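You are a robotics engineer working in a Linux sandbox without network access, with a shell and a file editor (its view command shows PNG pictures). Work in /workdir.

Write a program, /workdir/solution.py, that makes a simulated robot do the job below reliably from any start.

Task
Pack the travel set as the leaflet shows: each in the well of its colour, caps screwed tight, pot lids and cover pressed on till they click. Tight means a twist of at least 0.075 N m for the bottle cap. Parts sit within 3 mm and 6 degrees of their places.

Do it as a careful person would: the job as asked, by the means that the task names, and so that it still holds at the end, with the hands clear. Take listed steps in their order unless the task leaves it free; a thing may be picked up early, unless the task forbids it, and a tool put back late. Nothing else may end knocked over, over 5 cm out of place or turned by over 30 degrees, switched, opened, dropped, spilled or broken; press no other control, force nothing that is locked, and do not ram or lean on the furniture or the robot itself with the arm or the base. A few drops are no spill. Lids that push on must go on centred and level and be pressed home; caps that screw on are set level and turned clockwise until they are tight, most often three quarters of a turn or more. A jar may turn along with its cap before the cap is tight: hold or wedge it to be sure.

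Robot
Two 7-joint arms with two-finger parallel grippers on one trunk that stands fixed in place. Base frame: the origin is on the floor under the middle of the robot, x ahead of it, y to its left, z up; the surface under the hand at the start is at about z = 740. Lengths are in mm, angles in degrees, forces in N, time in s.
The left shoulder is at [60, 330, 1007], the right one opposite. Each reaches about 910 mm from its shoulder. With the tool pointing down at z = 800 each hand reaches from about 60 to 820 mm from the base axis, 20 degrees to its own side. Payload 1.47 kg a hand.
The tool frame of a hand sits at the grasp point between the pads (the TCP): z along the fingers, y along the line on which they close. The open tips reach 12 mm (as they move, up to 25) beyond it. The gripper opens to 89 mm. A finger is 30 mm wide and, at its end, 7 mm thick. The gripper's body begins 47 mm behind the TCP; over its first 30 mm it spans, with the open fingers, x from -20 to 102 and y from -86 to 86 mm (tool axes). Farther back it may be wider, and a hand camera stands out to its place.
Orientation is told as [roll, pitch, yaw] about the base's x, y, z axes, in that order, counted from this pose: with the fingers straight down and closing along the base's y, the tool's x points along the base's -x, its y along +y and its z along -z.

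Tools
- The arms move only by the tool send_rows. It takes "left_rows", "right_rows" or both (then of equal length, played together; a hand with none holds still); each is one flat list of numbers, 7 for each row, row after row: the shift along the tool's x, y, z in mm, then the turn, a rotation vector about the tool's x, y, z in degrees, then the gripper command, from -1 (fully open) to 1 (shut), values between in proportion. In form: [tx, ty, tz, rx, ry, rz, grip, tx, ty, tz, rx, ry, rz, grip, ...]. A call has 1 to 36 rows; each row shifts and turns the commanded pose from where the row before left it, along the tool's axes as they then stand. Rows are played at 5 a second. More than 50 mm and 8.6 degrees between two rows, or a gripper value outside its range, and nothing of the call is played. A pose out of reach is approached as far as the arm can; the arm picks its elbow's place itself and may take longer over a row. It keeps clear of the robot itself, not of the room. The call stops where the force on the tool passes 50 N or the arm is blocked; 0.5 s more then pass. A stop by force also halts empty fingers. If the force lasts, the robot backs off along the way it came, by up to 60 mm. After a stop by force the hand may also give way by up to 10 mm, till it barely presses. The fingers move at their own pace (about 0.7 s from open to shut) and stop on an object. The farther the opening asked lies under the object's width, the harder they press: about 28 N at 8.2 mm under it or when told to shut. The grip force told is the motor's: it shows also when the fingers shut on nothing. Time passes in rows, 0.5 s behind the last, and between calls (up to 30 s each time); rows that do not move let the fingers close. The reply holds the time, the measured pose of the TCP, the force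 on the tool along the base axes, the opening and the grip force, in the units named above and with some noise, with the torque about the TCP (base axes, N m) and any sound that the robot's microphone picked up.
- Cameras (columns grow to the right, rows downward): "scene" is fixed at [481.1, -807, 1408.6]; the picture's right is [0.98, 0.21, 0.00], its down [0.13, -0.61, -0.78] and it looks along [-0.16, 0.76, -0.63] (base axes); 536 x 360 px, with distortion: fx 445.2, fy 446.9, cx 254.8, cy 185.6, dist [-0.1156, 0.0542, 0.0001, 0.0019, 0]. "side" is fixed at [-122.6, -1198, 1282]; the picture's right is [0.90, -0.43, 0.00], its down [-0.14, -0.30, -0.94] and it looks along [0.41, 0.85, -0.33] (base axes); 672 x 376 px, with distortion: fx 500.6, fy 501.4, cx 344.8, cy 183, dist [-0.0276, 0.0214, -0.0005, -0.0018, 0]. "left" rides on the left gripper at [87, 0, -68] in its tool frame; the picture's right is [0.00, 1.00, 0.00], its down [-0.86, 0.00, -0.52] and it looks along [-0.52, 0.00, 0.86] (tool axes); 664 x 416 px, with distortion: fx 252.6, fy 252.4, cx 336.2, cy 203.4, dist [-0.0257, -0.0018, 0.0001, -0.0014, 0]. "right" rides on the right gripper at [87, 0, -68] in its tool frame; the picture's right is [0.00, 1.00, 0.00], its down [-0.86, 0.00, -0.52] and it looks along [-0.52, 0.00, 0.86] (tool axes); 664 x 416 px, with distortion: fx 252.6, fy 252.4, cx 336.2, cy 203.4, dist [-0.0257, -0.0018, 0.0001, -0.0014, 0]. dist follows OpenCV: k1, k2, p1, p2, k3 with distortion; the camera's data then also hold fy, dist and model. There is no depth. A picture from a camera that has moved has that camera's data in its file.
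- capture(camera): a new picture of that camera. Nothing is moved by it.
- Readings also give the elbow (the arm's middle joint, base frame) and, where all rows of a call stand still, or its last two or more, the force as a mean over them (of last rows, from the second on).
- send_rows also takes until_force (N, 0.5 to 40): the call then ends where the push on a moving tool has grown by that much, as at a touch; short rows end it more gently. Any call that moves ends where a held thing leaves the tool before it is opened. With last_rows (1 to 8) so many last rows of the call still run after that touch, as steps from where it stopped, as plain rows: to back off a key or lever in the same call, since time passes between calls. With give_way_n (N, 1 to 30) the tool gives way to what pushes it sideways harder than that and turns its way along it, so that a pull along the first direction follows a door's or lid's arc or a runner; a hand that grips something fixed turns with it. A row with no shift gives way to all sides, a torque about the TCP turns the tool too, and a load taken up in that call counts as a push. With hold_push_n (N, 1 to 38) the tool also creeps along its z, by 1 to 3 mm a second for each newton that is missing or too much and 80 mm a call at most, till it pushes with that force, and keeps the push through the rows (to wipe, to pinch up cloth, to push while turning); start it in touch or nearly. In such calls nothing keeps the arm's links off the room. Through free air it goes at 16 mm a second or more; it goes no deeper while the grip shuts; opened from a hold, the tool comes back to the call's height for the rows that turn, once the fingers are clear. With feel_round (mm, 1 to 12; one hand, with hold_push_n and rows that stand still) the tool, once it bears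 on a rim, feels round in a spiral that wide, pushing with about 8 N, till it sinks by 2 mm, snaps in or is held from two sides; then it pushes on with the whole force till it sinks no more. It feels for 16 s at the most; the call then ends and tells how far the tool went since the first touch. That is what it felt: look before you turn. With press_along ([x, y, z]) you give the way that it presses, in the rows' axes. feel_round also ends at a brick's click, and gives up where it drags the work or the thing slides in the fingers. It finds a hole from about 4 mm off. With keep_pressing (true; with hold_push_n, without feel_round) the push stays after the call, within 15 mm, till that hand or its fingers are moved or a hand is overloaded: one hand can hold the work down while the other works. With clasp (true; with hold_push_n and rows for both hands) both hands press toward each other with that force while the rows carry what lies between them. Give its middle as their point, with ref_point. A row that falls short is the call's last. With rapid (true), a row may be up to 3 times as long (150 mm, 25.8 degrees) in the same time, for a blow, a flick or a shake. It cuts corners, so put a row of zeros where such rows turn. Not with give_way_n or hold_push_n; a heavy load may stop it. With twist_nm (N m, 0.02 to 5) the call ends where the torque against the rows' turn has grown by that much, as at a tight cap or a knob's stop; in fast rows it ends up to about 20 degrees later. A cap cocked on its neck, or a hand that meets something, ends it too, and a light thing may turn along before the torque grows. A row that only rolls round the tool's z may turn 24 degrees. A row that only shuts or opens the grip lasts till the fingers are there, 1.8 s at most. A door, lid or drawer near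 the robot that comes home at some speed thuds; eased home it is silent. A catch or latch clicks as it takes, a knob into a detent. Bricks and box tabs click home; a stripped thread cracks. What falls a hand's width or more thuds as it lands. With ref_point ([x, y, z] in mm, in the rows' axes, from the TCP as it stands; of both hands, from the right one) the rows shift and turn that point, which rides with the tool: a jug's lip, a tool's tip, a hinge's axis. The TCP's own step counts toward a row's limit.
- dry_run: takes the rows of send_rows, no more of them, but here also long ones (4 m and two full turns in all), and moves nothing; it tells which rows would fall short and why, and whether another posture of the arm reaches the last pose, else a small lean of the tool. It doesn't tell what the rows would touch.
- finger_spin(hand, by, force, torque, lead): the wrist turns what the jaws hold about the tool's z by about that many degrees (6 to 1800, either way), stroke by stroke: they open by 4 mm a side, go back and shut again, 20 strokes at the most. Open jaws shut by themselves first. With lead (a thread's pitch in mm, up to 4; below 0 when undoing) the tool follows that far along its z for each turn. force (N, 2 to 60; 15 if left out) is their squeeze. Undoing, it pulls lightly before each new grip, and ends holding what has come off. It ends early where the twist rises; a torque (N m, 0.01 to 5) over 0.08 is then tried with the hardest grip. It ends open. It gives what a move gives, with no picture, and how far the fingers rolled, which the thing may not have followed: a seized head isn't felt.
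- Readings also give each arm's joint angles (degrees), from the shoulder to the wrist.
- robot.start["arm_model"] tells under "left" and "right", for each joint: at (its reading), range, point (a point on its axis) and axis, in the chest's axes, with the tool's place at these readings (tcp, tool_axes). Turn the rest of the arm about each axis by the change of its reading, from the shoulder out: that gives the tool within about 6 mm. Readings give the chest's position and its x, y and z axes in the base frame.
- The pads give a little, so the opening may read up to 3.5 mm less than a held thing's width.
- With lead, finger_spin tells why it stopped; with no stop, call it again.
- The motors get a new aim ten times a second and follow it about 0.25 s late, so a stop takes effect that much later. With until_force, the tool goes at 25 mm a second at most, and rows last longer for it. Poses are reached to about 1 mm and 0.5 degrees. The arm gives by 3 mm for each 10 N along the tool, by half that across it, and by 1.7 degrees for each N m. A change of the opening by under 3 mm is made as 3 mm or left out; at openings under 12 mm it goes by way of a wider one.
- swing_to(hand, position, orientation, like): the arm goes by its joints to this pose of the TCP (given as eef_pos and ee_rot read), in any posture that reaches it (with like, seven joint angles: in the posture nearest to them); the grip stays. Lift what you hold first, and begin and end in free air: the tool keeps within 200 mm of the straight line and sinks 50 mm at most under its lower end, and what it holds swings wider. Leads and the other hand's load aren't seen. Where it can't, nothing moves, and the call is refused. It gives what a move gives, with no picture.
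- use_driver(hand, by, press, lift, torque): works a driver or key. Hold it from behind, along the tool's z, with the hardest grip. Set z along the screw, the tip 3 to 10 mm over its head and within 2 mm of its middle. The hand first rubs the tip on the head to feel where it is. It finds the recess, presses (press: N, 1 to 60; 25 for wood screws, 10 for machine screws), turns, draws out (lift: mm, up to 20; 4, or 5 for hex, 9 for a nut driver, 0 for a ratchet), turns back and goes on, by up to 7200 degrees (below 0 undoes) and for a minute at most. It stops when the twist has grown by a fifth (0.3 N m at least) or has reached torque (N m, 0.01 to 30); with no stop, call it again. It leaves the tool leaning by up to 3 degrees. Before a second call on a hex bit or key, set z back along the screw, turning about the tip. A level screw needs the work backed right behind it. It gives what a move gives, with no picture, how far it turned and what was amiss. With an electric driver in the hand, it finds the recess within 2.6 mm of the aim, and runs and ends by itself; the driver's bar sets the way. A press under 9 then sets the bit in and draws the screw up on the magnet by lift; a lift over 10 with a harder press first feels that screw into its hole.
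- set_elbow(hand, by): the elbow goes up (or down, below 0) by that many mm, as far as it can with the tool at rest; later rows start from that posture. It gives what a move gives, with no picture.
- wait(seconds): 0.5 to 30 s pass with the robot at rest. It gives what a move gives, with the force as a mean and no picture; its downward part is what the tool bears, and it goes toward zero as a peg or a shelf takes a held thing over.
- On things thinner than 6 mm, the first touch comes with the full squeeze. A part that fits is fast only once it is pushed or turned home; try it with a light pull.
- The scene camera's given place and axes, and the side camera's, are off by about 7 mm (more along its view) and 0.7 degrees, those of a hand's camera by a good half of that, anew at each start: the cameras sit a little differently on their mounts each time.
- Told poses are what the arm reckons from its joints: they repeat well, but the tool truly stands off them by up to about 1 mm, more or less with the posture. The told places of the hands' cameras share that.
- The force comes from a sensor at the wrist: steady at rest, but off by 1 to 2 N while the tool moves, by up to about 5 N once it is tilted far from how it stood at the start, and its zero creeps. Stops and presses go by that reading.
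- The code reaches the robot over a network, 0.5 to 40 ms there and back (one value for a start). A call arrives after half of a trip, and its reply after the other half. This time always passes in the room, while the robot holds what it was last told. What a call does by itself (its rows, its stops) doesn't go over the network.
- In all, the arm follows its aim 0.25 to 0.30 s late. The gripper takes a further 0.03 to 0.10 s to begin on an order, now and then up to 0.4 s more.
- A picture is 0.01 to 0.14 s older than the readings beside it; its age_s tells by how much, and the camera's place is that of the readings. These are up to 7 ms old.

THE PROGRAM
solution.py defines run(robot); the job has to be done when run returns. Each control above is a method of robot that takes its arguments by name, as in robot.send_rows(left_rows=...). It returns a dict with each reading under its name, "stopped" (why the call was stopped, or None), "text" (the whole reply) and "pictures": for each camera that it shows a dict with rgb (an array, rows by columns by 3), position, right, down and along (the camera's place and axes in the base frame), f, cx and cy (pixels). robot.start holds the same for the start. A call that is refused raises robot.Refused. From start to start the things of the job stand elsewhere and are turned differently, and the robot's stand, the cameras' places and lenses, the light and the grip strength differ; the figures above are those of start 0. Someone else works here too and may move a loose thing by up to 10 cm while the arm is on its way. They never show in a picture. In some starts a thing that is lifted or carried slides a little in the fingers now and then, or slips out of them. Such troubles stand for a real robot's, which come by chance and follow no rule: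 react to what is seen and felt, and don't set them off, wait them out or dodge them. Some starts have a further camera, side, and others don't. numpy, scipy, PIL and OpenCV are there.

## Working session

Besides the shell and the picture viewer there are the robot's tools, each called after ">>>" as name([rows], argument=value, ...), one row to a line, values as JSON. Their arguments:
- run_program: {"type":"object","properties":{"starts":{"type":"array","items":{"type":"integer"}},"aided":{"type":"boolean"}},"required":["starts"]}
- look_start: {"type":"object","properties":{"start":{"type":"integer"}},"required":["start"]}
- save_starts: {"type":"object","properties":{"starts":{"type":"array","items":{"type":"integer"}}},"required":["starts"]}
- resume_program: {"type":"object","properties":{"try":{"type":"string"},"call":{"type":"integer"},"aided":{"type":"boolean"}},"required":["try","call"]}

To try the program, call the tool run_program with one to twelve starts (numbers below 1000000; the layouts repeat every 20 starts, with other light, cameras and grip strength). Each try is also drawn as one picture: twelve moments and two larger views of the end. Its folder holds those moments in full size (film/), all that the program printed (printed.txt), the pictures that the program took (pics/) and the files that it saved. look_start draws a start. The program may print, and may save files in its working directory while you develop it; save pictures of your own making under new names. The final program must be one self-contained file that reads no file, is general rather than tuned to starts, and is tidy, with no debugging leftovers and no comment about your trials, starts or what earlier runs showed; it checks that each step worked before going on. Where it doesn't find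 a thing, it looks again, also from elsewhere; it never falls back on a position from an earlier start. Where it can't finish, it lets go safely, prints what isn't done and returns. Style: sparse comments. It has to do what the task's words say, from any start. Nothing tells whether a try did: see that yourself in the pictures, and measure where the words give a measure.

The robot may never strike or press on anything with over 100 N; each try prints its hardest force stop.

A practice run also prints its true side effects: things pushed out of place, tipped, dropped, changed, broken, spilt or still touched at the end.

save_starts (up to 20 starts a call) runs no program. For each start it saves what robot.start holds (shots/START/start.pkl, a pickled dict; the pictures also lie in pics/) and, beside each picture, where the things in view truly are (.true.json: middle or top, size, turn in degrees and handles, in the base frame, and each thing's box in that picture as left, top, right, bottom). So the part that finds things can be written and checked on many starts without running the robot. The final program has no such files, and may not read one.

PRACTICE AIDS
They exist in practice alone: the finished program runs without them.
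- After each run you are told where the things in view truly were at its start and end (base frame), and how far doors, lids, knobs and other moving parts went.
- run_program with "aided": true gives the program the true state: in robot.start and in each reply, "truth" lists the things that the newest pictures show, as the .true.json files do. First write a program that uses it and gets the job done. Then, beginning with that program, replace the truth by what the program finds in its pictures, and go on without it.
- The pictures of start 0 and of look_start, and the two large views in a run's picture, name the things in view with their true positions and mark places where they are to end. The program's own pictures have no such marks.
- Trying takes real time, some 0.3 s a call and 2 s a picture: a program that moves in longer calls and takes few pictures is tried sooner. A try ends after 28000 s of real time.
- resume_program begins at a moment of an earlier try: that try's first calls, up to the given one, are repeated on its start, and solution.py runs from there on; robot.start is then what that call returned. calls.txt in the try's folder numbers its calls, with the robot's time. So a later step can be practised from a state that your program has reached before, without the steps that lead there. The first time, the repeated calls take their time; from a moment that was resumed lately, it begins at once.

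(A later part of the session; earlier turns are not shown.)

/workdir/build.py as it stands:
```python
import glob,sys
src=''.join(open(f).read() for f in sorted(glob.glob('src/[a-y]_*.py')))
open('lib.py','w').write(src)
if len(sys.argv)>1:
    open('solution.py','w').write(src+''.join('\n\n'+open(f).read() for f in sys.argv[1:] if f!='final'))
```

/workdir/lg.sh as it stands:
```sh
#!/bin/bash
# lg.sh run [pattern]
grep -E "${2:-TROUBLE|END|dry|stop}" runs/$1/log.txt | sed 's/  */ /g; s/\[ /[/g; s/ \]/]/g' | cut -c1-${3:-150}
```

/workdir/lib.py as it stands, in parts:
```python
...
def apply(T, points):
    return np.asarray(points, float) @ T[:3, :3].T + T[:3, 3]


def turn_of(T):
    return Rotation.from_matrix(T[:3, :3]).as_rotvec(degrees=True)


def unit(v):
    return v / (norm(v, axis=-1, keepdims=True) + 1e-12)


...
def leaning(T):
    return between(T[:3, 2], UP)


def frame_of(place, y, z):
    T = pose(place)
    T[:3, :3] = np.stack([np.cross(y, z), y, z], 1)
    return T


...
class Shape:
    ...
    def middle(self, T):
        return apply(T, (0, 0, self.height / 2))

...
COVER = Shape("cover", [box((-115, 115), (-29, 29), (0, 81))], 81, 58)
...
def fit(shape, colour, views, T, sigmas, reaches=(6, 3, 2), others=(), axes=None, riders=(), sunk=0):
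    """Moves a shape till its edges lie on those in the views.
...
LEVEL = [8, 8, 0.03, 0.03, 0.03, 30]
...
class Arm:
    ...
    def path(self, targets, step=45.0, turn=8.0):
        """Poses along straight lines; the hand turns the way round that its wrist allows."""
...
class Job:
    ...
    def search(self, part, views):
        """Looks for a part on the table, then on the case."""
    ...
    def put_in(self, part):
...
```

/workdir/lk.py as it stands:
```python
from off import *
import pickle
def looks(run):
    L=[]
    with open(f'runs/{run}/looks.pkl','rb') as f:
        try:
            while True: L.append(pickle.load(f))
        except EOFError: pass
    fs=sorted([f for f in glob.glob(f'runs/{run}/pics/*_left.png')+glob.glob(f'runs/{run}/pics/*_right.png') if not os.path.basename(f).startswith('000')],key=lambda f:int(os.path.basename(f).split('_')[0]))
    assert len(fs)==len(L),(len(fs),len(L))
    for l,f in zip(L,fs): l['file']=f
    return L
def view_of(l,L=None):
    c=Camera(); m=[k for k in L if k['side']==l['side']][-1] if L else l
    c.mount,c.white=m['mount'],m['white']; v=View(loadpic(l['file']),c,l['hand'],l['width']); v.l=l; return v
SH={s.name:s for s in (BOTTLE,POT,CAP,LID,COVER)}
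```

```bash
cd /workdir && for d in runs/*; do n=$(ls $d/pics 2>/dev/null | wc -l); [ $n -gt 20 ] && echo -n "$(basename $d):$n "; done; echo; cat res.py; cat t13.py | head -40; sed -n 420,678p src/b_vision.py
```

```text
002_start0:28 004_start0:76 005_start0:58 009_start0:38 010_start12:62 011_start0:40 011_start2:40 012_start10:36 012_start13:36 012_start17:36 012_start5:36 012_start8:36 012_start9:36 014_start0:134 015_start13:176 015_start17:200 015_start2:142 015_start5:112 016_start13:26 017_start13:26 018_start13:26 019_start1:80 019_start17:386 019_start2:192 019_start5:368 020_start5:28 021_start5:68 022_start17:24 023_start11:164 023_start14:188 023_start3:132 023_start4:184 023_start5:188 023_start6:200 023_start7:150 023_start8:162 024_start11:104 024_start7:106 024_start8:106 025_start11:66 025_start3:180 025_start8:114 026_start11:156 026_start3:420 026_start8:246 027_start20:238 027_start21:284 027_start22:508 027_start29:152 027_start30:166 027_start32:186 027_start33:180 027_start35:158 027_start36:198 027_start37:206 027_start38:664 027_start39:232 028_start29:558 029_start21:156 029_start22:160 029_start23:170 029_start24:196 029_start25:160 029_start26:150 029_start27:150 029_start28:646 029_start31:266 029_start34:236 029_start38:170 
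def restore(robot, run, call):
    looks=[]
    with open(f'/workdir/runs/{run}/looks.pkl','rb') as f:
        try:
            while True: looks.append(_pk.load(f))
        except EOFError: pass
    looks=[l for l in looks if l['call']<=call]
    robot.start.setdefault('pictures',{})
    J=Job(robot); L=looks[-1]; S={s.name:s for s in (BOTTLE,POT,CAP,LID,COVER)}
    J.case,J.board=L['case'],L['board']; J.views=[]; J.first_views=[]
    for n,c,w,T,st in L['parts'][:-1]:
        base=next((p for p in J.parts if p.colour==c),None)
        J.parts.append(Part(S[n],c,w,base,T,st))
    J.cover.T,J.cover.stage=L['parts'][-1][3:]
    for a in J.arms:
        l=[l for l in looks if l['side']==a.side][-1]
        a.camera.mount,a.camera.white=l['mount'],l['white']; a.opening=a.width
        if l is L and L['held']!='None':
            a.part=next(p for p in J.parts+[J.cover] if str(p)==L['held']); a.in_hand=L['in_hand']; a.seen_in_hand=Fit(a.in_hand,.9,50); a.part.arm=a; a.held_width=a.width; a.opening=0
    return J
def part_named(J,n): return next(p for p in J.parts+[J.cover] if str(p)==n)
SCEN=[((0,0,0),0),((12,0,0),0),((30,10,0),0),((-45,0,0),0),((0,30,0),0),((5,0,0),15)]
class _Ok(Exception): pass
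def run(robot):
    robot=_Proxy(robot); J=restore(robot,'027_start29',447); c=J.cover
    press=J.press
    def stop(part): raise _Ok()
    for off,yaw in SCEN:
        _log('SCENARIO',off,yaw)
        J.fetch(c); arm=c.arm
        hand=J.hand_for(arm,J.seat(c,SET_HEIGHT)@pose(turn=(0,0,yaw))); J.other(arm).park()
        arm.travel(shifted(hand,off)); arm.part=None; arm.grip(arm.width+10); arm.send([arm.row()]*4)
        pack=J.pack; first=[1]
        def pk(part):
            if first: first.clear(); raise Trouble('TEST DROP')
            return pack(part)
        J.pack=pk; J.press=stop if (off,yaw)!=SCEN[-1] else press
        try: J.complete(c)
        except _Ok: _log('SET OK'); c.stage=LOOSE; c.askew=True; c.T=J.seat(c,SET_HEIGHT)
        except Trouble as t: _log('FAILED',t); break
        J.pack=pack
    J.withdraw(); _log('END')

def stamp(paint, yaw, half):
    """A template in the grid's scale; paint gives its value from the coordinates along and across."""
    a = np.arange(-half, half + 1, GRID_STEP)
    x, y = np.meshgrid(a, a, indexing="ij")
    c, s = np.cos(np.radians(yaw)), np.sin(np.radians(yaw))
    return paint(x * c + y * s, y * c - x * s).astype(np.float32)


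def best_stamp(image, paint, half=135, yaws=range(-180, 0, 4)):
    best = (-np.inf, None, None)
    for yaw in yaws:
        response = cv2.filter2D(image, -1, stamp(paint, yaw, half), borderType=cv2.BORDER_CONSTANT)
        i = np.unravel_index(np.argmax(response), response.shape)
        if response[i] > best[0]:
            best = (response[i], GRID[i], yaw)
    return best[1:]


def find_case(views, others=()):
    def paint(u, v):
        top = (abs(u) < 112) & (abs(v) < 26)
        wells = top & (abs(wrap(u, WELL_PITCH)) < 16) & (abs(v) < 18)
        around = (abs(u) < 124) & (abs(v) < 38) & ~top
        return (top & ~wells) / np.sum(top & ~wells) - 0.5 * wells / wells.sum() - 0.5 * around / around.sum()

    image, _ = plan_view(views, lambda v: v.layer("white") / np.percentile(v.layer("white"), 90), (FLOOR + 24,))
    place, yaw = best_stamp(image, paint)
    return fit(CASE, None, views, standing((*place, FLOOR), yaw), [10, 10, 0.05, 0.01, 0.01, 5], (8, 5, 3, 2), others)


def find_board(views):
    def paint(u, v):
        out = np.maximum(abs(u) - 150, abs(v) - 145)
        return np.where(abs(out) < 12, np.sign(out), 0)

    image, _ = plan_view(views, lambda v: np.clip(v.layer("light"), 60, 95) - 78, (FLOOR,))
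    place, yaw = best_stamp(image, paint, 240, range(-135, -45, 3))
    return fit(BOARD, None, views, standing((*place, TABLE), yaw), [10, 10, 0.05, 0.01, 0.01, 5], (10, 6, 3))


def lying(shape, place, heading):
    """A shape on its side, its top pointing toward the heading."""
    return (pose(place, (0, 0, heading + 90)) @ pose((0, 0, shape.width / 2), (90, 0, 0))
            @ pose((0, 0, -shape.height / 2)))


def turned_over(shape, T):
    return T @ pose((0, 0, shape.pieces[0][:, 2].max()), (180, 0, 0))


def find_cover(views, others=()):
    def paint(u, v):
        inside = (abs(u) < 115) & (abs(v) < 35)
        around = (abs(u) < 135) & (abs(v) < 65) & ~inside
        return inside / inside.sum() - 0.7 * around / around.sum()

    def glassy(view):
        return np.clip(view.layer("tint") / view.layer("light") * 20, -0.5, 1.5) * (view.layer("vivid") < 0.25)

    maps = [cv2.resize((glassy(v) - 0.6) * v.free * (v.layer("vivid") < 0.25), None, fx=0.25, fy=0.25,
                       interpolation=cv2.INTER_AREA).astype(np.float32) for v in views]

    def overlap(T):
        total = 0.0
        for view, image in zip(views, maps):
            mask = np.zeros(image.shape, np.uint8)
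            corners = np.clip(view.project(apply(T, COVER.pieces[0])), -4000, 4000) * 4 - 6
            cv2.fillConvexPoly(mask, cv2.convexHull(corners.astype(np.int32)), 1, shift=4)
            total += float(np.sum(image * mask)) / view.pixels_per_mm(T[:3, 3]) ** 2
        return total

    def climb(T):
        for size in (16, 8, 4):
            for _ in range(8):
                moves = [np.eye(4)] + [pose(d[:3] * size, (0, 0, d[3] * size / 3))
                                       for d in np.vstack([np.eye(4), -np.eye(4)]) if not d[2]]
                about = pose(COVER.middle(T))
                best = max((about @ move @ inv(about) @ T for move in moves), key=overlap)
                if np.allclose(best, T):
                    break
                T = best
        return T

    place, yaw = best_stamp(plan_view(views, glassy, (FLOOR + 8, FLOOR + 50))[0], paint)
    guesses = [standing((*place, FLOOR), yaw), lying(COVER, (*place, FLOOR), yaw + 90)]
    fits = [fit(COVER, None, views, climb(T), [15, 15, 0.5, 0.1, 0.1, 8], (12, 8, 5, 3), others) for T in guesses]
    return max(fits, key=score_of)


def end_step(views, T, z):
    """How the tint changes across the long edges of one end of the cover: it drops where that end is open."""
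    steps = []
    for view in views:
        within = np.zeros(view.free.shape, np.uint8)
        view.paint(within, apply(T, COVER.pieces[0]), 1, 1)
        within = cv2.erode(within, np.ones((5, 5), np.uint8)) & view.free & (view.layer("vivid") < 0.25)
        view.paint(within, apply(T, box((-115, 115), (-29, 29), (COVER.height - z,))), 0, 3)
        tint = cv2.blur(view.layer("tint"), (3, 3))
        for y in (-29, 29):
            edge, middle = (view.project(apply(T, box(np.arange(-100, 101, 2), (k,), (z,)))) for k in (y, 0))
            across = unit(edge[-1] - edge[0])[::-1] * [1, -1]
            room = (middle - edge) @ across
            for k in (3, 5, 7):
                inside, outside = (edge + np.sign(room)[:, None] * across * s for s in (k, -k))
                shown = (abs(room) > 8) & (sample(within, inside) > 0) & (sample(within, outside) > 0)
                steps += list(sample(tint, inside[shown]) - sample(tint, outside[shown]))
    return np.median(steps) if len(steps) > 20 else -2.0 * (leaning(T) > 45)


def closed_end_up(views, T):
    """The cover's pose, turned over if its top is the open end."""
    return T if end_step(views, T, COVER.height) >= end_step(views, T, 0) else turned_over(COVER, T)


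def part_spots(views, colour, shape, taken, ground=TABLE + 3):
    """The likeliest places of a part, away from the things that are known."""
    heights = ground + np.array([0.3, 0.7]) * (56 if shape is BOTTLE else shape.height)
    mean, seen = plan_view(views, lambda v: v.share(colour), heights)
    n = int(shape.width / GRID_STEP) | 1
    inner = cv2.blur(mean, (n - 2, n - 2))
    score = (inner - cv2.blur(mean, (2 * n + 3, 2 * n + 3))) * (seen >= min(len(views), 2) - 0.2)
    for other, T in taken:
        cells = (apply(T, other.pieces[0])[:, 1::-1] - GRID[0, 0, ::-1]) / GRID_STEP
        footprint = cv2.fillConvexPoly(np.zeros(score.shape, np.uint8), cv2.convexHull(cells.round().astype(np.int32)), 1)
        score[cv2.dilate(footprint, None) > 0] = 0
    spots = []
    while len(spots) < 3 and score.max() > 0.12:
        i = np.unravel_index(np.argmax(score), score.shape)
        spots.append(GRID[i])
        score[norm(GRID - GRID[i], axis=2) < 25] = 0
    return spots


LEVEL = [8, 8, 0.03, 0.03, 0.03, 30]
FREE = [8, 8, 3, 25, 25, 30]
SEATED = [3, 3, 0.03, 0.03, 0.03, 3]
HOLLOW = 0.18


def past_edge(board, point):
    """How far a point lies outside the board, and the direction that leads out."""
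    local = apply(inv(board), point)[:2]
    beyond = abs(local) - BOARD.pieces[0].max(0)[:2]
    side = np.argmax(beyond)
    return beyond[side], board[:3, side] * np.sign(local[side])


def resting(shape, T, board):
    """The ways in which an upright part can rest about there: on the board, on the table, or on the step between."""
    middle, radius, half = shape.middle(T), shape.width / 2 - 1, shape.height / 2
    beyond, out = past_edge(board, middle)
    tilts = np.radians(np.arange(8, 32))
    overhangs = (FLOOR - TABLE) / np.tan(tilts) - radius * np.cos(tilts) + half * np.sin(tilts)
    tilt = np.interp(-beyond, -np.minimum.accumulate(overhangs), tilts)
    ways = {"board": (beyond < 4, FLOOR, UP),
            "step": (0 < beyond < radius + 6, TABLE + radius * np.sin(tilt), UP * np.cos(tilt) + out * np.sin(tilt)),
            "table": (beyond > radius - 4, TABLE, UP)}
    return {way: standing((*(middle - up * half)[:2], z), yaw_of(T), up)
            for way, (possible, z, up) in ways.items() if possible}


def settle(shape, colour, views, T, board, others=()):
    """Fits an upright part; it is taken to rest on the ground unless the views clearly say otherwise."""
    best = Fit(T, 0.0, 0)
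    for way, rest in resting(shape, T, board).items():
        rough = fit(shape, colour, views, rest, LEVEL, (5, 3), others).T
        rest = resting(shape, rough, board).get(way)
        if rest is not None:
            best = max(best, fit(shape, colour, views, rest, LEVEL, (3, 2), others), key=score_of)
    if best.score < 0.8:
        free = fit(shape, colour, views, best.T, FREE, (5, 4, 3, 2), others)
        best = free if free.score > best.score + 0.15 else best
    return best


def coloured(views, colour, points):
    """The share of the points that show the colour, as far as they are in view."""
    shown = [sample(v.share(colour), v.project(points))[sample(v.free, v.project(points)) > 0] for v in views]
    return np.mean(np.concatenate(shown)) if sum(map(len, shown)) > 20 else np.nan


def disc(radius, z):
    return np.vstack([ring(r, z, 24) for r in np.linspace(radius / 5, radius, 5)])


def unevenness(shape, views, T):
    """How unevenly lit the top face is, in the views that face it: over HOLLOW, it is a cap's or lid's inside."""
    face = apply(T, disc(shape.width / 2 - 2.5, shape.height))
    spreads = []
    for view in views:
        uv = view.project(face)
        if unit(view.eye - face[0]) @ T[:3, 2] > 0.45 and sample(view.free, uv).all():
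            low, middle, high = np.percentile(sample(view.layer("light"), uv), (10, 50, 90))
            spreads.append((high - low) / middle)
    return np.median(spreads) if spreads else HOLLOW


def stands(shape, colour, views, T):
    if shape.foil:
        return coloured(views, colour, apply(T, disc(0.7 * shape.foil, shape.height))) < 0.4
    return unevenness(shape, views, T) < HOLLOW


def right_way_round(shape, colour, views, T):
    """Tells the two ends of a part apart: by its neck, or by its hollow."""
    def likeness(guess):
        if shape is BOTTLE:
            return fit(shape, colour, views, guess, SEATED, (3, 2)).count
        return -unevenness(shape, views, guess)

    return T if shape is POT else max((T, turned_over(shape, T)), key=likeness)


def fallen(shape, colour, views, spot, ground, others=()):
    """Fits a part that may rest on any side."""
    guesses = [lying(shape, (*spot, ground), heading) for heading in range(0, 360 if shape is POT else 180, 30)]
    upright = standing((*spot, ground))
    if shape is BOTTLE:
        guesses = [T @ pose((0, 0, 6)) for T in guesses]
        guesses += [shifted(T @ pose(turn=(0, 0, 90)), (0, 0, -4)) for T in guesses]
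        guesses += [upright @ pose(turn=(0, 0, yaw)) for yaw in (45, 90, 135)]
    guesses += [upright] + [shifted(turned_over(POT, upright), (0, 0, 8))] * (shape is POT)

    def likeliest(poses, sigmas=LEVEL):
        fits = sorted((fit(shape, colour, views, T, sigmas, (9, 6, 3), others) for T in poses), key=score_of)
        return [right_way_round(shape, colour, views, found.T) for found in fits[-3:]]

    rough = likeliest(guesses)
    if shape is BOTTLE:
        rough = likeliest(shifted(end, T[:3, 2] * [by, by, 0]) for T in rough for by in (-14, 0, 14)
                          for end in (T, turned_over(shape, T)))
    found = max((fit(shape, colour, views, T, LEVEL, (4, 3, 2), others) for T in rough), key=score_of)
    if found.score < 0.8:
        tipped = [turned_about(T, shape.middle(T), unit(np.cross(T[:3, 2], UP) + T[:3, 0] / 1000) * angle)
                  for T in rough for angle in (-35, 0, 35)]
        free = max((fit(shape, colour, views, T, FREE, (5, 3, 2), others) for T in likeliest(tipped, FREE)), key=score_of)
        if free.score > found.score + 0.1 and shape.lowest(free.T) > TABLE - 2:
            found = free
    found.T = right_way_round(shape, colour, views, found.T)
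    return found


def find_part(views, shape, colour, taken, board):
    best, spots = Fit(np.eye(4), 0.0, 0), part_spots(views, colour, shape, taken)
    for spot in spots:
        guesses = [standing((*spot, TABLE + 3), yaw) for yaw in ((0, 45, 90, 135) if shape is BOTTLE else (0,))]
        rough = max((fit(shape, colour, views, T, [8, 8, 2, 0.3, 0.3, 30], (7, 5, 3)) for T in guesses), key=score_of)
        best = max(best, settle(shape, colour, views, rough.T, board), key=score_of)
        if best.score > 0.75:
            break
    if best.good and stands(shape, colour, views, best.T):
        return best
    best.T = right_way_round(shape, colour, views, best.T)
    best.score *= shape in (CAP, LID)
    for spot in spots:
        ground = FLOOR if past_edge(board, (*spot, FLOOR))[0] < 0 else TABLE
        best = max(best, fallen(shape, colour, views, spot, ground, taken), key=score_of)
    return best
```

```bash
cd /workdir && python build.py >/dev/null && cat > v20.py <<'E'
from lk import *
def inf(l,v,tilt,reaches=(6,3,2,1),z=0.03):
    T=l['hand']@l['in_hand']; ray=unit(COVER.middle(T)-v.eye); axes=frame_of((0,0,0),l['hand'][:3,1],ray)
    f=fit(COVER,None,[v],T,[5,.1,z,.03,tilt,.03],reaches,axes=axes); f.T=inv(l['hand'])@f.T; return f
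for run in sorted(os.path.basename(d) for d in glob.glob('runs/02[79]_start*')):
    L=looks(run); b=None; out=[]
    for l in L:
        if l['held']!='cover' or l['who'] not in('learn_hold','see_case'): continue
        v=view_of(l); t=[t for t in l['truth'] if t['name'].endswith('cover')][0]
        fs=[inf(l,v,.03),inf(l,v,3)]
        if l['who']=='learn_hold': b=fs; continue
        c=COVER.pieces[0]
        out.append(f"[{l['call']} t{t['tilt']} "+' | '.join(f"{norm(apply(f.T,c)-apply(g.T,c),axis=1).max():.1f} {g.score:.2f}>{f.score:.2f}" for f,g in zip(fs,b))+']')
    print(run,*out[:5])
E
python v20.py
```

```text
027_start20 [670 t0 0.4 0.88>0.82 | 0.6 0.86>0.79]
027_start21 [505 t0 0.1 0.76>0.88 | 0.6 0.77>0.86]
027_start22 [552 t0 0.2 0.55>0.61 | 0.2 0.83>0.71] [627 t0 0.6 0.72>0.76 | 0.8 0.83>0.69] [764 t0 0.1 0.67>0.70 | 0.4 0.75>0.74] [793 t0 0.2 0.67>0.71 | 0.6 0.75>0.72] [822 t1 0.1 0.67>0.68 | 0.3 0.75>0.71]
027_start29 [476 t0 0.4 0.71>0.75 | 0.1 0.87>0.89]
027_start30 [488 t0 0.5 0.91>0.86 | 1.1 0.93>0.87]
027_start32 [581 t0 0.3 0.59>0.57 | 2.6 0.75>0.71]
027_start33 [522 t0 0.6 0.69>0.79 | 0.4 0.70>0.79]
027_start35 [509 t0 0.1 0.89>0.61 | 0.6 0.87>0.61]
027_start36 [489 t4 0.4 0.73>0.36 | 3.6 0.75>0.48] [571 t0 0.3 0.75>0.63 | 1.1 0.79>0.74]
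027_start37 [644 t0 0.5 0.64>0.51 | 0.8 0.75>0.62]
027_start38 [585 t0 0.1 0.64>0.75 | 3.2 0.62>0.74] [674 t0 0.5 0.75>0.62 | 0.4 0.84>0.71] [703 t0 0.7 0.75>0.73 | 0.7 0.84>0.78] [732 t0 0.2 0.75>0.77 | 2.5 0.84>0.79] [761 t0 0.3 0.75>0.79 | 1.6 0.84>0.80]
027_start39 [659 t0 0.9 0.48>0.46 | 0.7 0.62>0.72]
029_start21 [497 t0 0.5 0.79>0.79 | 0.6 0.79>0.80]
029_start22 [527 t0 0.8 0.43>0.50 | 2.6 0.55>0.57]
029_start23 [523 t0 0.2 0.84>0.86 | 0.5 0.84>0.87]
029_start24 [621 t0 0.2 0.53>0.76 | 0.5 0.77>0.89]
029_start25 [532 t0 0.6 0.63>0.68 | 3.7 0.82>0.78]
029_start26 [481 t0 0.4 0.88>0.80 | 0.9 0.87>0.80]
029_start27 [500 t0 0.1 0.64>0.65 | 0.8 0.62>0.70]
029_start28 [543 t37 0.6 0.90>0.16 | 2.2 0.92>0.19] [574 t20 4.4 0.90>0.18 | 10.2 0.92>0.34] [603 t20 1.9 0.90>0.15 | 3.0 0.92>0.11] [632 t16 2.6 0.90>0.14 | 4.6 0.92>0.15] [736 t0 1.5 0.71>0.75 | 2.1 0.65>0.84]
029_start31 [621 t3 0.1 0.60>0.56 | 2.6 0.64>0.63] [632 t3 0.3 0.60>0.62 | 2.1 0.64>0.65] [643 t2 0.1 0.60>0.43 | 2.1 0.64>0.52] [654 t1 0.3 0.60>0.41 | 6.3 0.64>0.56] [665 t1 0.4 0.60>0.53 | 2.2 0.64>0.50]
029_start34 [649 t3 0.2 0.66>0.43 | 8.4 0.67>0.69] [661 t3 0.1 0.66>0.36 | 0.3 0.67>0.35] [672 t3 0.5 0.66>0.45 | 2.1 0.67>0.52] [682 t1 0.3 0.66>0.34 | 4.3 0.67>0.70] [693 t1 0.2 0.66>0.44 | 2.4 0.67>0.71]
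029_start38 [540 t0 0.5 0.72>0.79 | 2.5 0.74>0.83]
```

```bash
cd /workdir && ./lg.sh 029_start31 "." 150 | awk -F'[][ ]' '$2>=617' | grep -v "fit measure_case" | head -50; echo; ./lg.sh 029_start34 "." 150 | awk -F'[][ ]' '$2>=645' | grep -v "fit measure_case" | head -40
```

```text
[617 963s] take cover right w58.0 yaw -90 pitch -0 j7 -70.3 [-32.3 -0. 37.]
[618 963s] TRUE held cover off [0.6 -0.3 -1.6] tilt 0 est 0
[618 963s] fit learn_hold cover 1 [491.3 -120.8 785.4] y-89.8 t0.2 d [-0.3 -0.1 0.] [-0. 0. -0.] s0.58 n66
[621 966s] TRUE held cover off [1.1 -0.8 2.9] tilt 3 est 0
[621 966s] HOLD cover slid 0.1 s0.60>0.56
[627 981s] feel put_in right [402.5 -93.3 854.] left 23.0 off [0.2 -0.] [-0.7 0.7 0.1]
[632 988s] TRUE held cover off [0.8 -0.8 2.3] tilt 3 est 1
[632 988s] HOLD cover slid 0.3 s0.60>0.62
[638 1002s] feel put_in right [403. -93.5 855.4] left 24.4 off [0.7 0.3] [-0.6 0.7 0.3]
[643 1009s] TRUE held cover off [0.6 -1.3 2.2] tilt 2 est 1
[643 1009s] HOLD cover slid 0.1 s0.60>0.43
[649 1024s] feel put_in right [405.1 -95.1 853.2] left 22.2 off [0.4 1.1] [-0.7 0.4 1.1]
[654 1030s] TRUE held cover off [0.6 -0.7 1.3] tilt 1 est 0
[654 1030s] HOLD cover slid 0.3 s0.60>0.41
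[660 1046s] feel put_in right [401.5 -91.9 849.5] left 18.5 off [0.6 0.2] [-0.5 0.6 0.6]
[665 1052s] TRUE held cover off [0.9 -0.9 0.9] tilt 1 est 1
[665 1052s] HOLD cover slid 0.4 s0.60>0.53
[671 1066s] feel put_in right [401.9 -94.8 860.6] left 29.6 off [0.4 0.1] [-0.3 -0.4 0.]
[671 1066s] TROUBLE something is in the way of the cover
[681 1080s] feel set_aside right [299.1 -79. 838.3] left 15.1 off [0.1 -0.1] [-0.7 0.3 -0.1]
[686 1088s] TRUE new case cover [299.0, -111.0, 786.0] tilt 0
[698 1101s] found cover stage 0 [300. -111.1 785.4] y-88.8 t0.1 true [299.0, -111.0, 786.0] t0
[718 1126s] found cover stage 0 [298.8 -111.7 786.2] y-88.8 t0.1 true [299.0, -111.0, 786.0] t0
[718 1126s] PACK cover
[734 1145s] found cover stage 0 [299.8 -110.9 784.9] y-88.8 t0.1 true [299.0, -111.0, 786.0] t0
[737 1150s] fit recheck cover 1 [299.6 -111.4 784.9] y-88.8 t0.1 d [-0.3 -0.5 0.] [0. 0. 0.] s0.96 n206
[742 1157s] feel pick right [299.2 -78.9 821.8] left 0.2 off [0.1 0.] [-0.4 0.4 0.3]
[743 1158s] take cover right w58.0 yaw -89 pitch -0 j7 -38.2 [-32. 0. 37.]
[744 1158s] TRUE held cover off [-0.1 -0.9 -2.1] tilt 0 est 0
[744 1158s] fit learn_hold cover 1 [299.9 -111.4 784.9] y-88.8 t0.1 d [-0.5 -0. 0.] [-0. -0. -0.] s0.89 n101
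[747 1162s] TRUE held cover off [-0.3 -0.9 -1.9] tilt 0 est 0
[747 1162s] HOLD cover slid 0.7 s0.69>0.68
[753 1180s] feel put_in right [403. -94.3 828.6] left -2.5 off [-0.2 0.1] [-0.5 0.3 -0.7]
[756 1182s] TRUE new case cover [403.0, -127.0, 793.0] tilt 0
[762 1192s] feel press right [403.3 -125. 859.1] left 0.9 off [0.6 -0.] [-0.7 0. 1.]
[768 1201s] ['heard: snap'] ['press', 'pack', '_p']
[770 1204s] stop ['relax', 'press', 'pack'] stopped in row 3 (right hand): the held thing left the tool; the commanded pose is now the measured one [0
[781 1217s] END

[645 986s] take cover right w58.1 yaw -90 pitch -0 j7 -59.2 [-31.3 -0. 37.9]
[646 986s] TRUE held cover off [1.3 0.1 -2.] tilt 0 est 0
[646 986s] fit learn_hold cover 1 [544.1 -113.9 785.] y-90.4 t0.1 d [0.5 0.2 0.] [0. 0. 0.] s0.66 n75
[649 989s] TRUE held cover off [2. 0.5 3.4] tilt 3 est 0
[649 989s] HOLD cover slid 0.2 s0.66>0.43
[655 1004s] feel put_in right [462.9 -81.3 856.6] left 24.6 off [0.4 0.7] [0. 0.1 -0.3]
[661 1011s] TRUE held cover off [1.8 0.6 2.6] tilt 3 est 0
[661 1011s] HOLD cover slid 0.1 s0.66>0.36
[667 1026s] feel put_in right [462.7 -80.6 855.8] left 23.8 off [0.7 0.4] [0.3 -0.1 0.7]
[672 1033s] TRUE held cover off [1.4 0.7 2.7] tilt 3 est 0
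[672 1033s] HOLD cover slid 0.5 s0.66>0.45
[678 1047s] feel put_in right [463.8 -82.7 855.5] left 23.5 off [0.6 -0.1] [0.1 0.3 0.3]
[682 1052s] TRUE held cover off [1.9 0.2 2.6] tilt 1 est 0
[682 1052s] HOLD cover slid 0.3 s0.66>0.34
[688 1068s] feel put_in right [463.1 -78.1 852.4] left 20.4 off [0.2 0.8] [0.2 0. 0.9]
[693 1074s] TRUE held cover off [1.4 0.4 2.3] tilt 1 est 0
[693 1074s] HOLD cover slid 0.2 s0.66>0.44
[699 1092s] feel put_in right [462.4 -80.1 833.] left 1.0 off [0.9 0.4] [0.2 0.1 0.7]
[702 1094s] TRUE new case cover [462.0, -110.0, 793.0] tilt 0
[708 1104s] feel press right [462.8 -110.3 857.2] left -1.0 off [0.3 0.4] [0.2 0.5 0.1]
[714 1112s] ['heard: snap'] ['press', 'pack', '_p']
[715 1113s] stop ['relax', 'press', 'pack'] stopped in row 3 (right hand): the held thing left the tool; the commanded pose is now the measured one [0
[725 1126s] END
```

```bash
cd /workdir && cat > st.py <<'E'
import re,sys,glob,collections
S=collections.defaultdict(list)
for f in sorted(glob.glob(f'runs/{sys.argv[1]}_start*/log.txt')):
    part=None; seq=[]
    for l in open(f):
        m=re.search(r'PACK (.*)',l)
        if m: part=m.group(1)
        m=re.search(r'feel put_in.*left (-?[\d.]+)',l)
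        if m: S[part.split()[-1]].append((float(m.group(1)),f.split('/')[1][9:]))
for k,v in S.items():
    print(k,len(v),'hits:',[(a,b) for a,b in v if a>(3 if k in('cap','lid') else 6)])
E
python st.py '02[79]' | cut -c1-1200; ./lg.sh 029_start31 "TROUBLE|recheck" 170 | head -30; ./lg.sh 029_start34 "TROUBLE" ; ./lg.sh 029_start38 "TROUBLE"
```

```text
bottle 70 hits: [(17.0, '37'), (12.9, '24')]
cap 69 hits: [(3.7, '20'), (3.1, '22'), (3.3, '30'), (4.2, '35'), (3.4, '35'), (4.4, '36'), (3.2, '36'), (4.0, '37'), (3.8, '38'), (4.2, '21'), (4.1, '22'), (3.8, '22'), (4.3, '23'), (3.4, '23'), (4.6, '24'), (4.3, '25'), (3.8, '25'), (5.2, '26'), (4.1, '26'), (4.3, '26'), (3.6, '27'), (4.0, '27'), (4.2, '28'), (3.8, '28'), (3.8, '28'), (4.4, '31'), (4.1, '31'), (3.5, '34'), (4.4, '34'), (4.3, '34'), (4.1, '38')]
pot 46 hits: [(15.5, '20'), (16.0, '29'), (15.8, '35'), (15.6, '36'), (16.1, '39'), (15.6, '22'), (15.9, '22'), (6.5, '23'), (15.6, '23'), (15.7, '24'), (15.3, '28')]
lid 46 hits: [(4.1, '20'), (3.5, '21'), (3.5, '29'), (3.9, '30'), (3.6, '32'), (4.8, '35'), (3.8, '35'), (3.7, '36'), (3.8, '37'), (3.9, '37'), (3.7, '38'), (3.6, '38'), (3.7, '39'), (4.1, '22'), (5.7, '23'), (4.0, '24'), (3.7, '24'), (3.7, '26'), (3.8, '27'), (3.8, '28'), (4.0, '28'), (5.4, '31'), (4.4, '31'), (3.9, '34'), (3.6, '38'), (4.3, '38')]
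cover 33 hits: [(28.2, '36'), (23.0, '31'), (24.4, '31'), (22.2, '31'), (18.5, '31'), (29.6, '31'), (24.6, '34'), (23.8, '34'), (23.5, '34'), (20.4, '34')]
[49 90s] fit recheck pink bottle 1 [415.1 -342.3 774.] y137.7 t0.0 d [-0.7 -0. -0.] [0. 0. -3.7] s0.94 n109
[70 123s] fit recheck blue bottle 1 [332.1 -142.7 780.] y84.4 t0.0 d [-0.7 -0.1 -0.] [0. 0. -0.5] s0.97 n113
[91 153s] fit recheck green bottle 1 [427.8 -269.4 780.] y72.4 t0.0 d [-0.2 -0.7 -0.] [-0. 0. -4.3] s0.78 n87
[112 182s] fit recheck pink cap 1 [241.5 -5.2 754.5] y9.8 t0.0 d [1.1 0.1 -0.] [0. 0. -8.1] s1.00 n45
[181 300s] fit recheck blue cap 1 [255.7 -210.3 754.5] y26.2 t0.0 d [-3.3 1.2 0.] [-0. 0. 13.4] s0.98 n44
[251 425s] fit recheck green cap 1 [323.4 -2.7 754.5] y-57.6 t0.0 d [2. -0.3 0.] [-0. 0. -16.6] s0.91 n40
[323 540s] fit recheck yellow pot 1 [260.8 89.7 757.5] y42.4 t0.0 d [-1.5 -1. 0.] [-0. 0. -5.9] s0.99 n83
[344 570s] fit recheck purple pot 1 [297.5 -333.1 757.5] y-14.1 t0.0 d [-3.8 1.9 -0.] [0. -0. -16.] s1.00 n84
[344 570s] TROUBLE the purple pot isn't where it was
[372 612s] fit recheck purple pot 1 [296.6 -333. 757.5] y-56.8 t0.0 d [-4.8 2.6 -0.] [0. -0. -6.3] s0.99 n87
[372 612s] TROUBLE the purple pot isn't where it was
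[406 665s] fit recheck purple pot 1 [297.2 -332.9 757.5] y-28.0 t0.0 d [-4.8 2.3 0.] [0. -0. -18.] s0.99 n87
[406 665s] TROUBLE the purple pot isn't where it was
[435 703s] fit recheck purple pot 1 [296.9 -333. 757.5] y-11.8 t0.0 d [-4.1 2.7 0.] [0. -0. 11.2] s0.98 n86
[435 703s] TROUBLE the purple pot isn't where it was
[469 754s] fit recheck purple pot 1 [300.5 -335.6 758.7] y-3.8 t2.2 d [-1. -0.4 0.] [0. -0. -24.5] s0.90 n84
[492 790s] fit recheck yellow lid 1 [403.7 107.6 746.] y38.0 t0.0 d [-0.3 -0.7 0.] [0. 0. -1.8] s0.91 n52
[534 846s] fit recheck purple lid 1 [401.6 31.5 751.6] y-28.3 t20.8 d [-0.4 -0.4 0.] [0. 0. -3.4] s1.00 n51
[556 883s] fit recheck purple lid 1 [312.1 -119.1 752.] y94.3 t0.0 d [3.2 -1. 0.] [-0. -0. -5.8] s0.97 n56
[611 955s] fit recheck cover 1 [491.8 -120.8 785.3] y-89.3 t0.1 d [-0.3 -0.2 -0.] [0. -0. 0.2] s0.93 n199
[671 1066s] TROUBLE something is in the way of the cover
[737 1150s] fit recheck cover 1 [299.6 -111.4 784.9] y-88.8 t0.1 d [-0.3 -0.5 0.] [0. 0. 0.] s0.96 n206
[207 328s] TROUBLE the left arm was stopped on its way
[284 437s] TROUBLE the blue cap slid in the fingers
[511 794s] TROUBLE there is no room round the yellow lid
[195 309s] TROUBLE the left arm was stopped on its way
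```

```bash
cd /workdir && sed -n 306,320p src/d_job.py; ./lg.sh 029_start31 "." 150 | awk -F'[][ ]' '$2>=340 && $2<=375' | grep -v "fit measure_case" | head; echo; for s in 34:207 38:195; do ./lg.sh 029_start${s%:*} "." 150 | awk -F'[][ ]' -v c=${s#*:} '$2>=c-8 && $2<=c+1' | grep -v "fit measure_case"; awk -v c=${s#*:} '$1>=c-3 && $1<=c' runs/029_start${s%:*}/calls_full.txt | cut -c1-330; done; ./lg.sh 029_start34 "." 150 | awk -F'[][ ]' '$2>=505 && $2<=545' | grep -v "fit measure_case"
```

```text
        raise Trouble("no hand can get there")

    @staticmethod
    def above(hand):
        return hand @ pose((0, 0, -45))

    def recheck(self, part, view, refine=False):
        """Makes sure in a close view that a loose part is still in its place."""
        found = fit(part.shape, part.colour, [view], part.T, LEVEL, (5, 3, 2, 1.5), self.things([part]))
        if found.score < 0.55 or found.count < 20 or norm((found.T - part.T)[:3, 3]) > 4:
            raise Trouble(f"the {part} isn't where it was")
        if refine or norm((found.T - part.T)[:3, 3]) > 2.5:
            part.T = found.T

    def pick(self, part):
[341 567s] fit sits yellow pot 1 [402.8 -79.8 769.5] y-88.6 t0.0 d [0. 1.4 0.] [0. -0. 0.2] s0.58 n28
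[341 567s] PACK purple pot
[344 570s] fit recheck purple pot 1 [297.5 -333.1 757.5] y-14.1 t0.0 d [-3.8 1.9 -0.] [0. -0. -16.] s1.00 n84
[344 570s] TROUBLE the purple pot isn't where it was
[368 597s] fit search purple pot 6 [407. -167. 769.5] y-88.8 t0.0 d [0.5 0.4 -0.] [0. 0. -0.1] s0.22 n28
[368 597s] fit search purple pot 6 [406. -165.7 768.9] y-94.3 t13.0 d [-0.5 1.6 -0.6] [13. 0.8 -5.5] s0.13 n14
[368 597s] fit search purple pot 6 [404.7 -167.3 784.1] y-87.8 t8.9 d [-1.8 0. -3.4] [1.5 -8.7 1.] s0.36 n67
[368 597s] found purple pot stage 0 [301.3 -335.6 757.5] y-50.5 t0.0 true [300.0, -335.0, 757.0] t0
[368 597s] found cover stage 0 [491. -120.9 785.8] y-89.2 t0.1 true [491.0, -120.0, 786.0] t0
[368 597s] PACK purple pot

[202 315s] PACK blue cap
[206 324s] fit recheck blue cap 1 [278.6 -236.8 752.8] y60.8 t26.7 d [0.1 0.4 -0.] [-0. 0. 2.4] s1.00 n39
[207 328s] TROUBLE the left arm was stopped on its way
204 dry_run left choose<pick<fetch every row is in reach
205 send_rows left move<travel<pick [248.4, -238.2, 874.4] [-2.1, 26.6, 177.8] F[-0.3, 0.4, 0.0] M[-0.06, -0.05, -0.03] w88.9 f0.0 j[39.8, 40.2, 53.0, 95.3, -62.4, 72.5, 112.0]  
206 capture left _lk<pick<fetch 
207 send_rows left feel<w<pick [257.2, -237.6, 800.6] [-2.2, 26.5, 179.9] F[-0.4, 0.4, 0.1] M[-0.06, -0.05, -0.02] w38.8 f0.0 j[43.0, 46.8, 46.9, 95.4, -67.1, 67.8, 117.8]  
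[190 296s] PACK blue cap
[194 306s] fit recheck blue cap 1 [230. -123.2 752.6] y-77.3 t25.7 d [0.7 -2.5 -0.] [0. 0. -5.1] s1.00 n46
[195 309s] TROUBLE the left arm was stopped on its way
192 dry_run left choose<pick<fetch every row is in reach
193 send_rows left move<travel<pick [218.9, -148.2, 874.9] [-3.9, -25.5, 78.5] F[0.1, -0.2, -0.4] M[0.04, 0.01, 0.0] w88.8 f0.1 j[-62.1, -41.0, 127.2, 92.0, 14.4, 81.4, -39.8]  
194 capture left _lk<pick<fetch 
195 send_rows left feel<w<pick [220.4, -143.9, 825.3] [-4.1, -25.4, 75.5] F[-0.4, -0.3, -0.3] M[0.06, -0.06, -0.03] w39.2 f0.0 j[-94.5, -31.6, 170.8, 97.5, -10.9, 72.3, -23.4]  
[506 785s] fit sits purple pot 1 [459.9 -156.2 769.5] y-91.8 t0.0 d [0. -0.3 -0.] [-0. -0. -0.1] s0.98 n48
[506 785s] PACK yellow lid
[511 794s] fit recheck yellow lid 1 [519.5 41.1 750.5] y67.8 t16.3 d [0. -1. -0.] [0. 0. 53.4] s0.92 n54
[511 794s] TROUBLE there is no room round the yellow lid
[535 823s] found yellow lid stage 0 [519.8 42.5 750.2] y6.2 t15.0 true [520.0, 43.0, 750.0] t14
[535 823s] found cover stage 0 [543.2 -114. 785.9] y-90.4 t0.0 true [543.0, -114.0, 786.0] t0
[535 823s] PACK yellow lid
[539 834s] fit recheck yellow lid 1 [520.5 42. 750.2] y-14.2 t15.0 d [0.7 -0.5 -0.] [0. 0. -20.4] s0.80 n48
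[544 843s] feel pick right [522.5 47.4 772.] left 1.2 off [-0.3 0.6] [0. 0.4 -0.5]
[545 845s] take yellow lid right w36.5 yaw -89 pitch -14 j7 -49.9 [-0.2 -0. 22.4]
```

```bash
cd /workdir && cat > v21.py <<'E'
from lk import *
for run in sorted(os.path.basename(d) for d in glob.glob('runs/02[79]_start*')):
    L=looks(run); E={'left':[],'right':[]}
    for l in L:
        if l['who']!='pick': continue
        v=view_of(l); aim=apply(l['hand'],(0,0,110))
        ps=[p for p in l['parts'][:-1] if p[3] is not None and p[4]==0]
        if not ps: continue
        n,c,w,T,st=min(ps,key=lambda p:norm(p[3][:2,3]-aim[:2]))
        if norm(T[:2,3]-aim[:2])>25 or leaning(T)>1: continue
        f=fit(SH[n],c,[v],T,LEVEL,(5,3,2,1.5)); m=SH[n].middle(f.T)
        t=min([t for t in l['truth'] if t['name'].endswith(n)],key=lambda t:norm(m-t['centre']))
        if f.score>.7 and norm(m-t['centre'])<9: E[l['side']].append(((m-t['centre'])@l['hand'][:3,:3])[:2])
    out=[]
    for s in E:
        m=[l for l in L if l['side']==s][-1]['mount']
        out.append(f"{s} n{len(E[s])} {np.mean(E[s],0).round(1) if E[s] else ''} mount {m[:3,3].round(1)} {turn_of(m).round(1)}")
    print(run[4:],*out)
E
python v21.py | sed 's/  */ /g; s/\[ /[/g; s/ \]/]/g'
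```

```text
start20 left n4 [-0.2 -0.1] mount [-1.1 1.2 -8.1] [0.1 -0.1 -0.] right n7 [-0.3 0.5] mount [2.6 0.4 0.6] [-0.4 -0.3 -0.5]
start21 left n2 [-0.8 1.] mount [2.5 -2.1 0.3] [0.2 0.4 0.5] right n7 [0.3 0.] mount [0.4 -3.9 -4.3] [-0.1 0.2 -0.1]
start22 left n5 [-0.8 0.1] mount [4.1 1. -3.2] [-0.2 -0.2 0.] right n6 [-0.5 0.3] mount [4.7 2. -3.4] [-0.3 -0.1 -0.]
start29 left n4 [-1. 0.3] mount [1.7 2.3 -9.9] [0.3 -0.2 0.1] right n5 [-0.7 -0.1] mount [3.3 -0.4 6.6] [-0.5 0.4 0.7]
start30 left n4 [0.2 -0.] mount [-0.2 -2.3 -5.2] [0.1 0.4 -0.1] right n6 [-0.2 0.8] mount [2.8 -1.1 0.2] [-0.5 -0.4 -0.2]
start32 left n2 [-0.4 0.4] mount [-0.5 -1.6 2.3] [-0.3 -0. -0.3] right n7 [-0.3 -0.] mount [-2.9 1.1 0.8] [-0.5 -0.1 0.2]
start33 left n4 [-0.4 0.5] mount [0.4 -2.3 -5.6] [0.2 0.2 -0.4] right n5 [-0.3 -0.7] mount [-3.6 -0.4 -2.5] [-0. -0.1 0.1]
start35 left n3 [0.4 0.5] mount [-0.3 -6.5 -7.2] [-0.1 0.3 -0.2] right n7 [-0.1 0.4] mount [-0.5 0.1 0.8] [-0.1 -0.1 -0.2]
start36 left n5 [-0.5 -0.7] mount [5.1 -2.3 2.1] [-0.3 0. 0.1] right n5 [0. -0.1] mount [3.9 2.5 -6.7] [-0.1 -0.2 0.5]
start37 left n3 [-0.3 1.1] mount [1.3 -0.5 -1.8] [-0.6 0.3 -0.3] right n8 [0.4 0.5] mount [-0.3 -0.8 -0.8] [-0.4 0.1 -0.2]
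start38 left n6 [0.1 -0.3] mount [2.1 4.3 4.] [0.1 -0.2 0.1] right n5 [-0.1 -0.5] mount [3.8 -0.4 -8.4] [0.1 -0.2 -0.2]
start39 left n3 [0.4 -0.3] mount [-3.2 0.1 -9.6] [-0.2 -0.3 0.3] right n11 [-0.6 -0.2] mount [0.4 -1.9 -4.1] [-0. 0.3 -0.2]
start21 left n2 [-0.7 0.5] mount [2.5 -1.8 0.2] [0.2 0.4 0.5] right n7 [-0.2 0.2] mount [0.5 -3.3 -4.3] [-0. 0.2 -0.1]
start22 left n4 [-0.8 0.1] mount [4. 1.1 -3.3] [-0.2 -0.1 0.] right n6 [-0.5 0.1] mount [4.6 2.2 -3.6] [-0.3 -0.1 -0.1]
start23 left n4 [1.5 -0.4] mount [1.9 1.1 -4.5] [-0.1 0.1 -0.] right n7 [0.3 -0.4] mount [-0.3 4.4 -2.1] [-0.1 0.6 -0.4]
start24 left n4 [1. -0.8] mount [2.3 0.1 6.7] [-0. 0.1 0.3] right n7 [-0. 0.2] mount [1.8 3.1 -3.8] [0.4 0.3 -0.1]
start25 left n2 [0.1 -1.1] mount [-0. -0.3 10.] [0. -0.2 -0.2] right n7 [-0.6 -0.2] mount [-7.1 1.9 -0.] [0.3 -0.1 -0.5]
start26 left n4 [-0.4 -1.1] mount [-0.9 -3.4 -1.] [-0.1 -0.1 -0.2] right n6 [-0.4 -0.3] mount [0.2 -1.4 5.4] [-0.2 -0.3 0.4]
start27 left n6 [-0.2 0.7] mount [0. -2.9 8.3] [-0.1 0.1 0.4] right n4 [0.4 1.4] mount [-1.7 1.3 0.3] [-0.2 -0.2 -0.1]
start28 left n4 [0.3 -1.1] mount [3.1 -0.5 -2.6] [-0.8 0.1 0.1] right n6 [0.5 -0.5] mount [2.5 1.9 0.5] [0. 0.1 -0.1]
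start31 left n7 [-2.2 2.2] mount [0.5 -0.7 -6.7] [-0.1 0.7 0.] right n6 [0.1 0.2] mount [-2.3 2.6 2.3] [0.1 0.5 -0.1]
start34 left n1 [0. -0.] mount [-3.8 2.6 -4.6] [0.1 0.1 0.2] right n10 [-0.2 0.7] mount [0.7 0.5 -2.2] [-0.1 0.3 -0.4]
start38 left n5 [1.1 -0.1] mount [2.1 3.6 4.1] [0. -0.2 0.1] right n5 [-0.1 -0.2] mount [4. -0.5 -8.3] [0.1 -0.2 -0.2]
```

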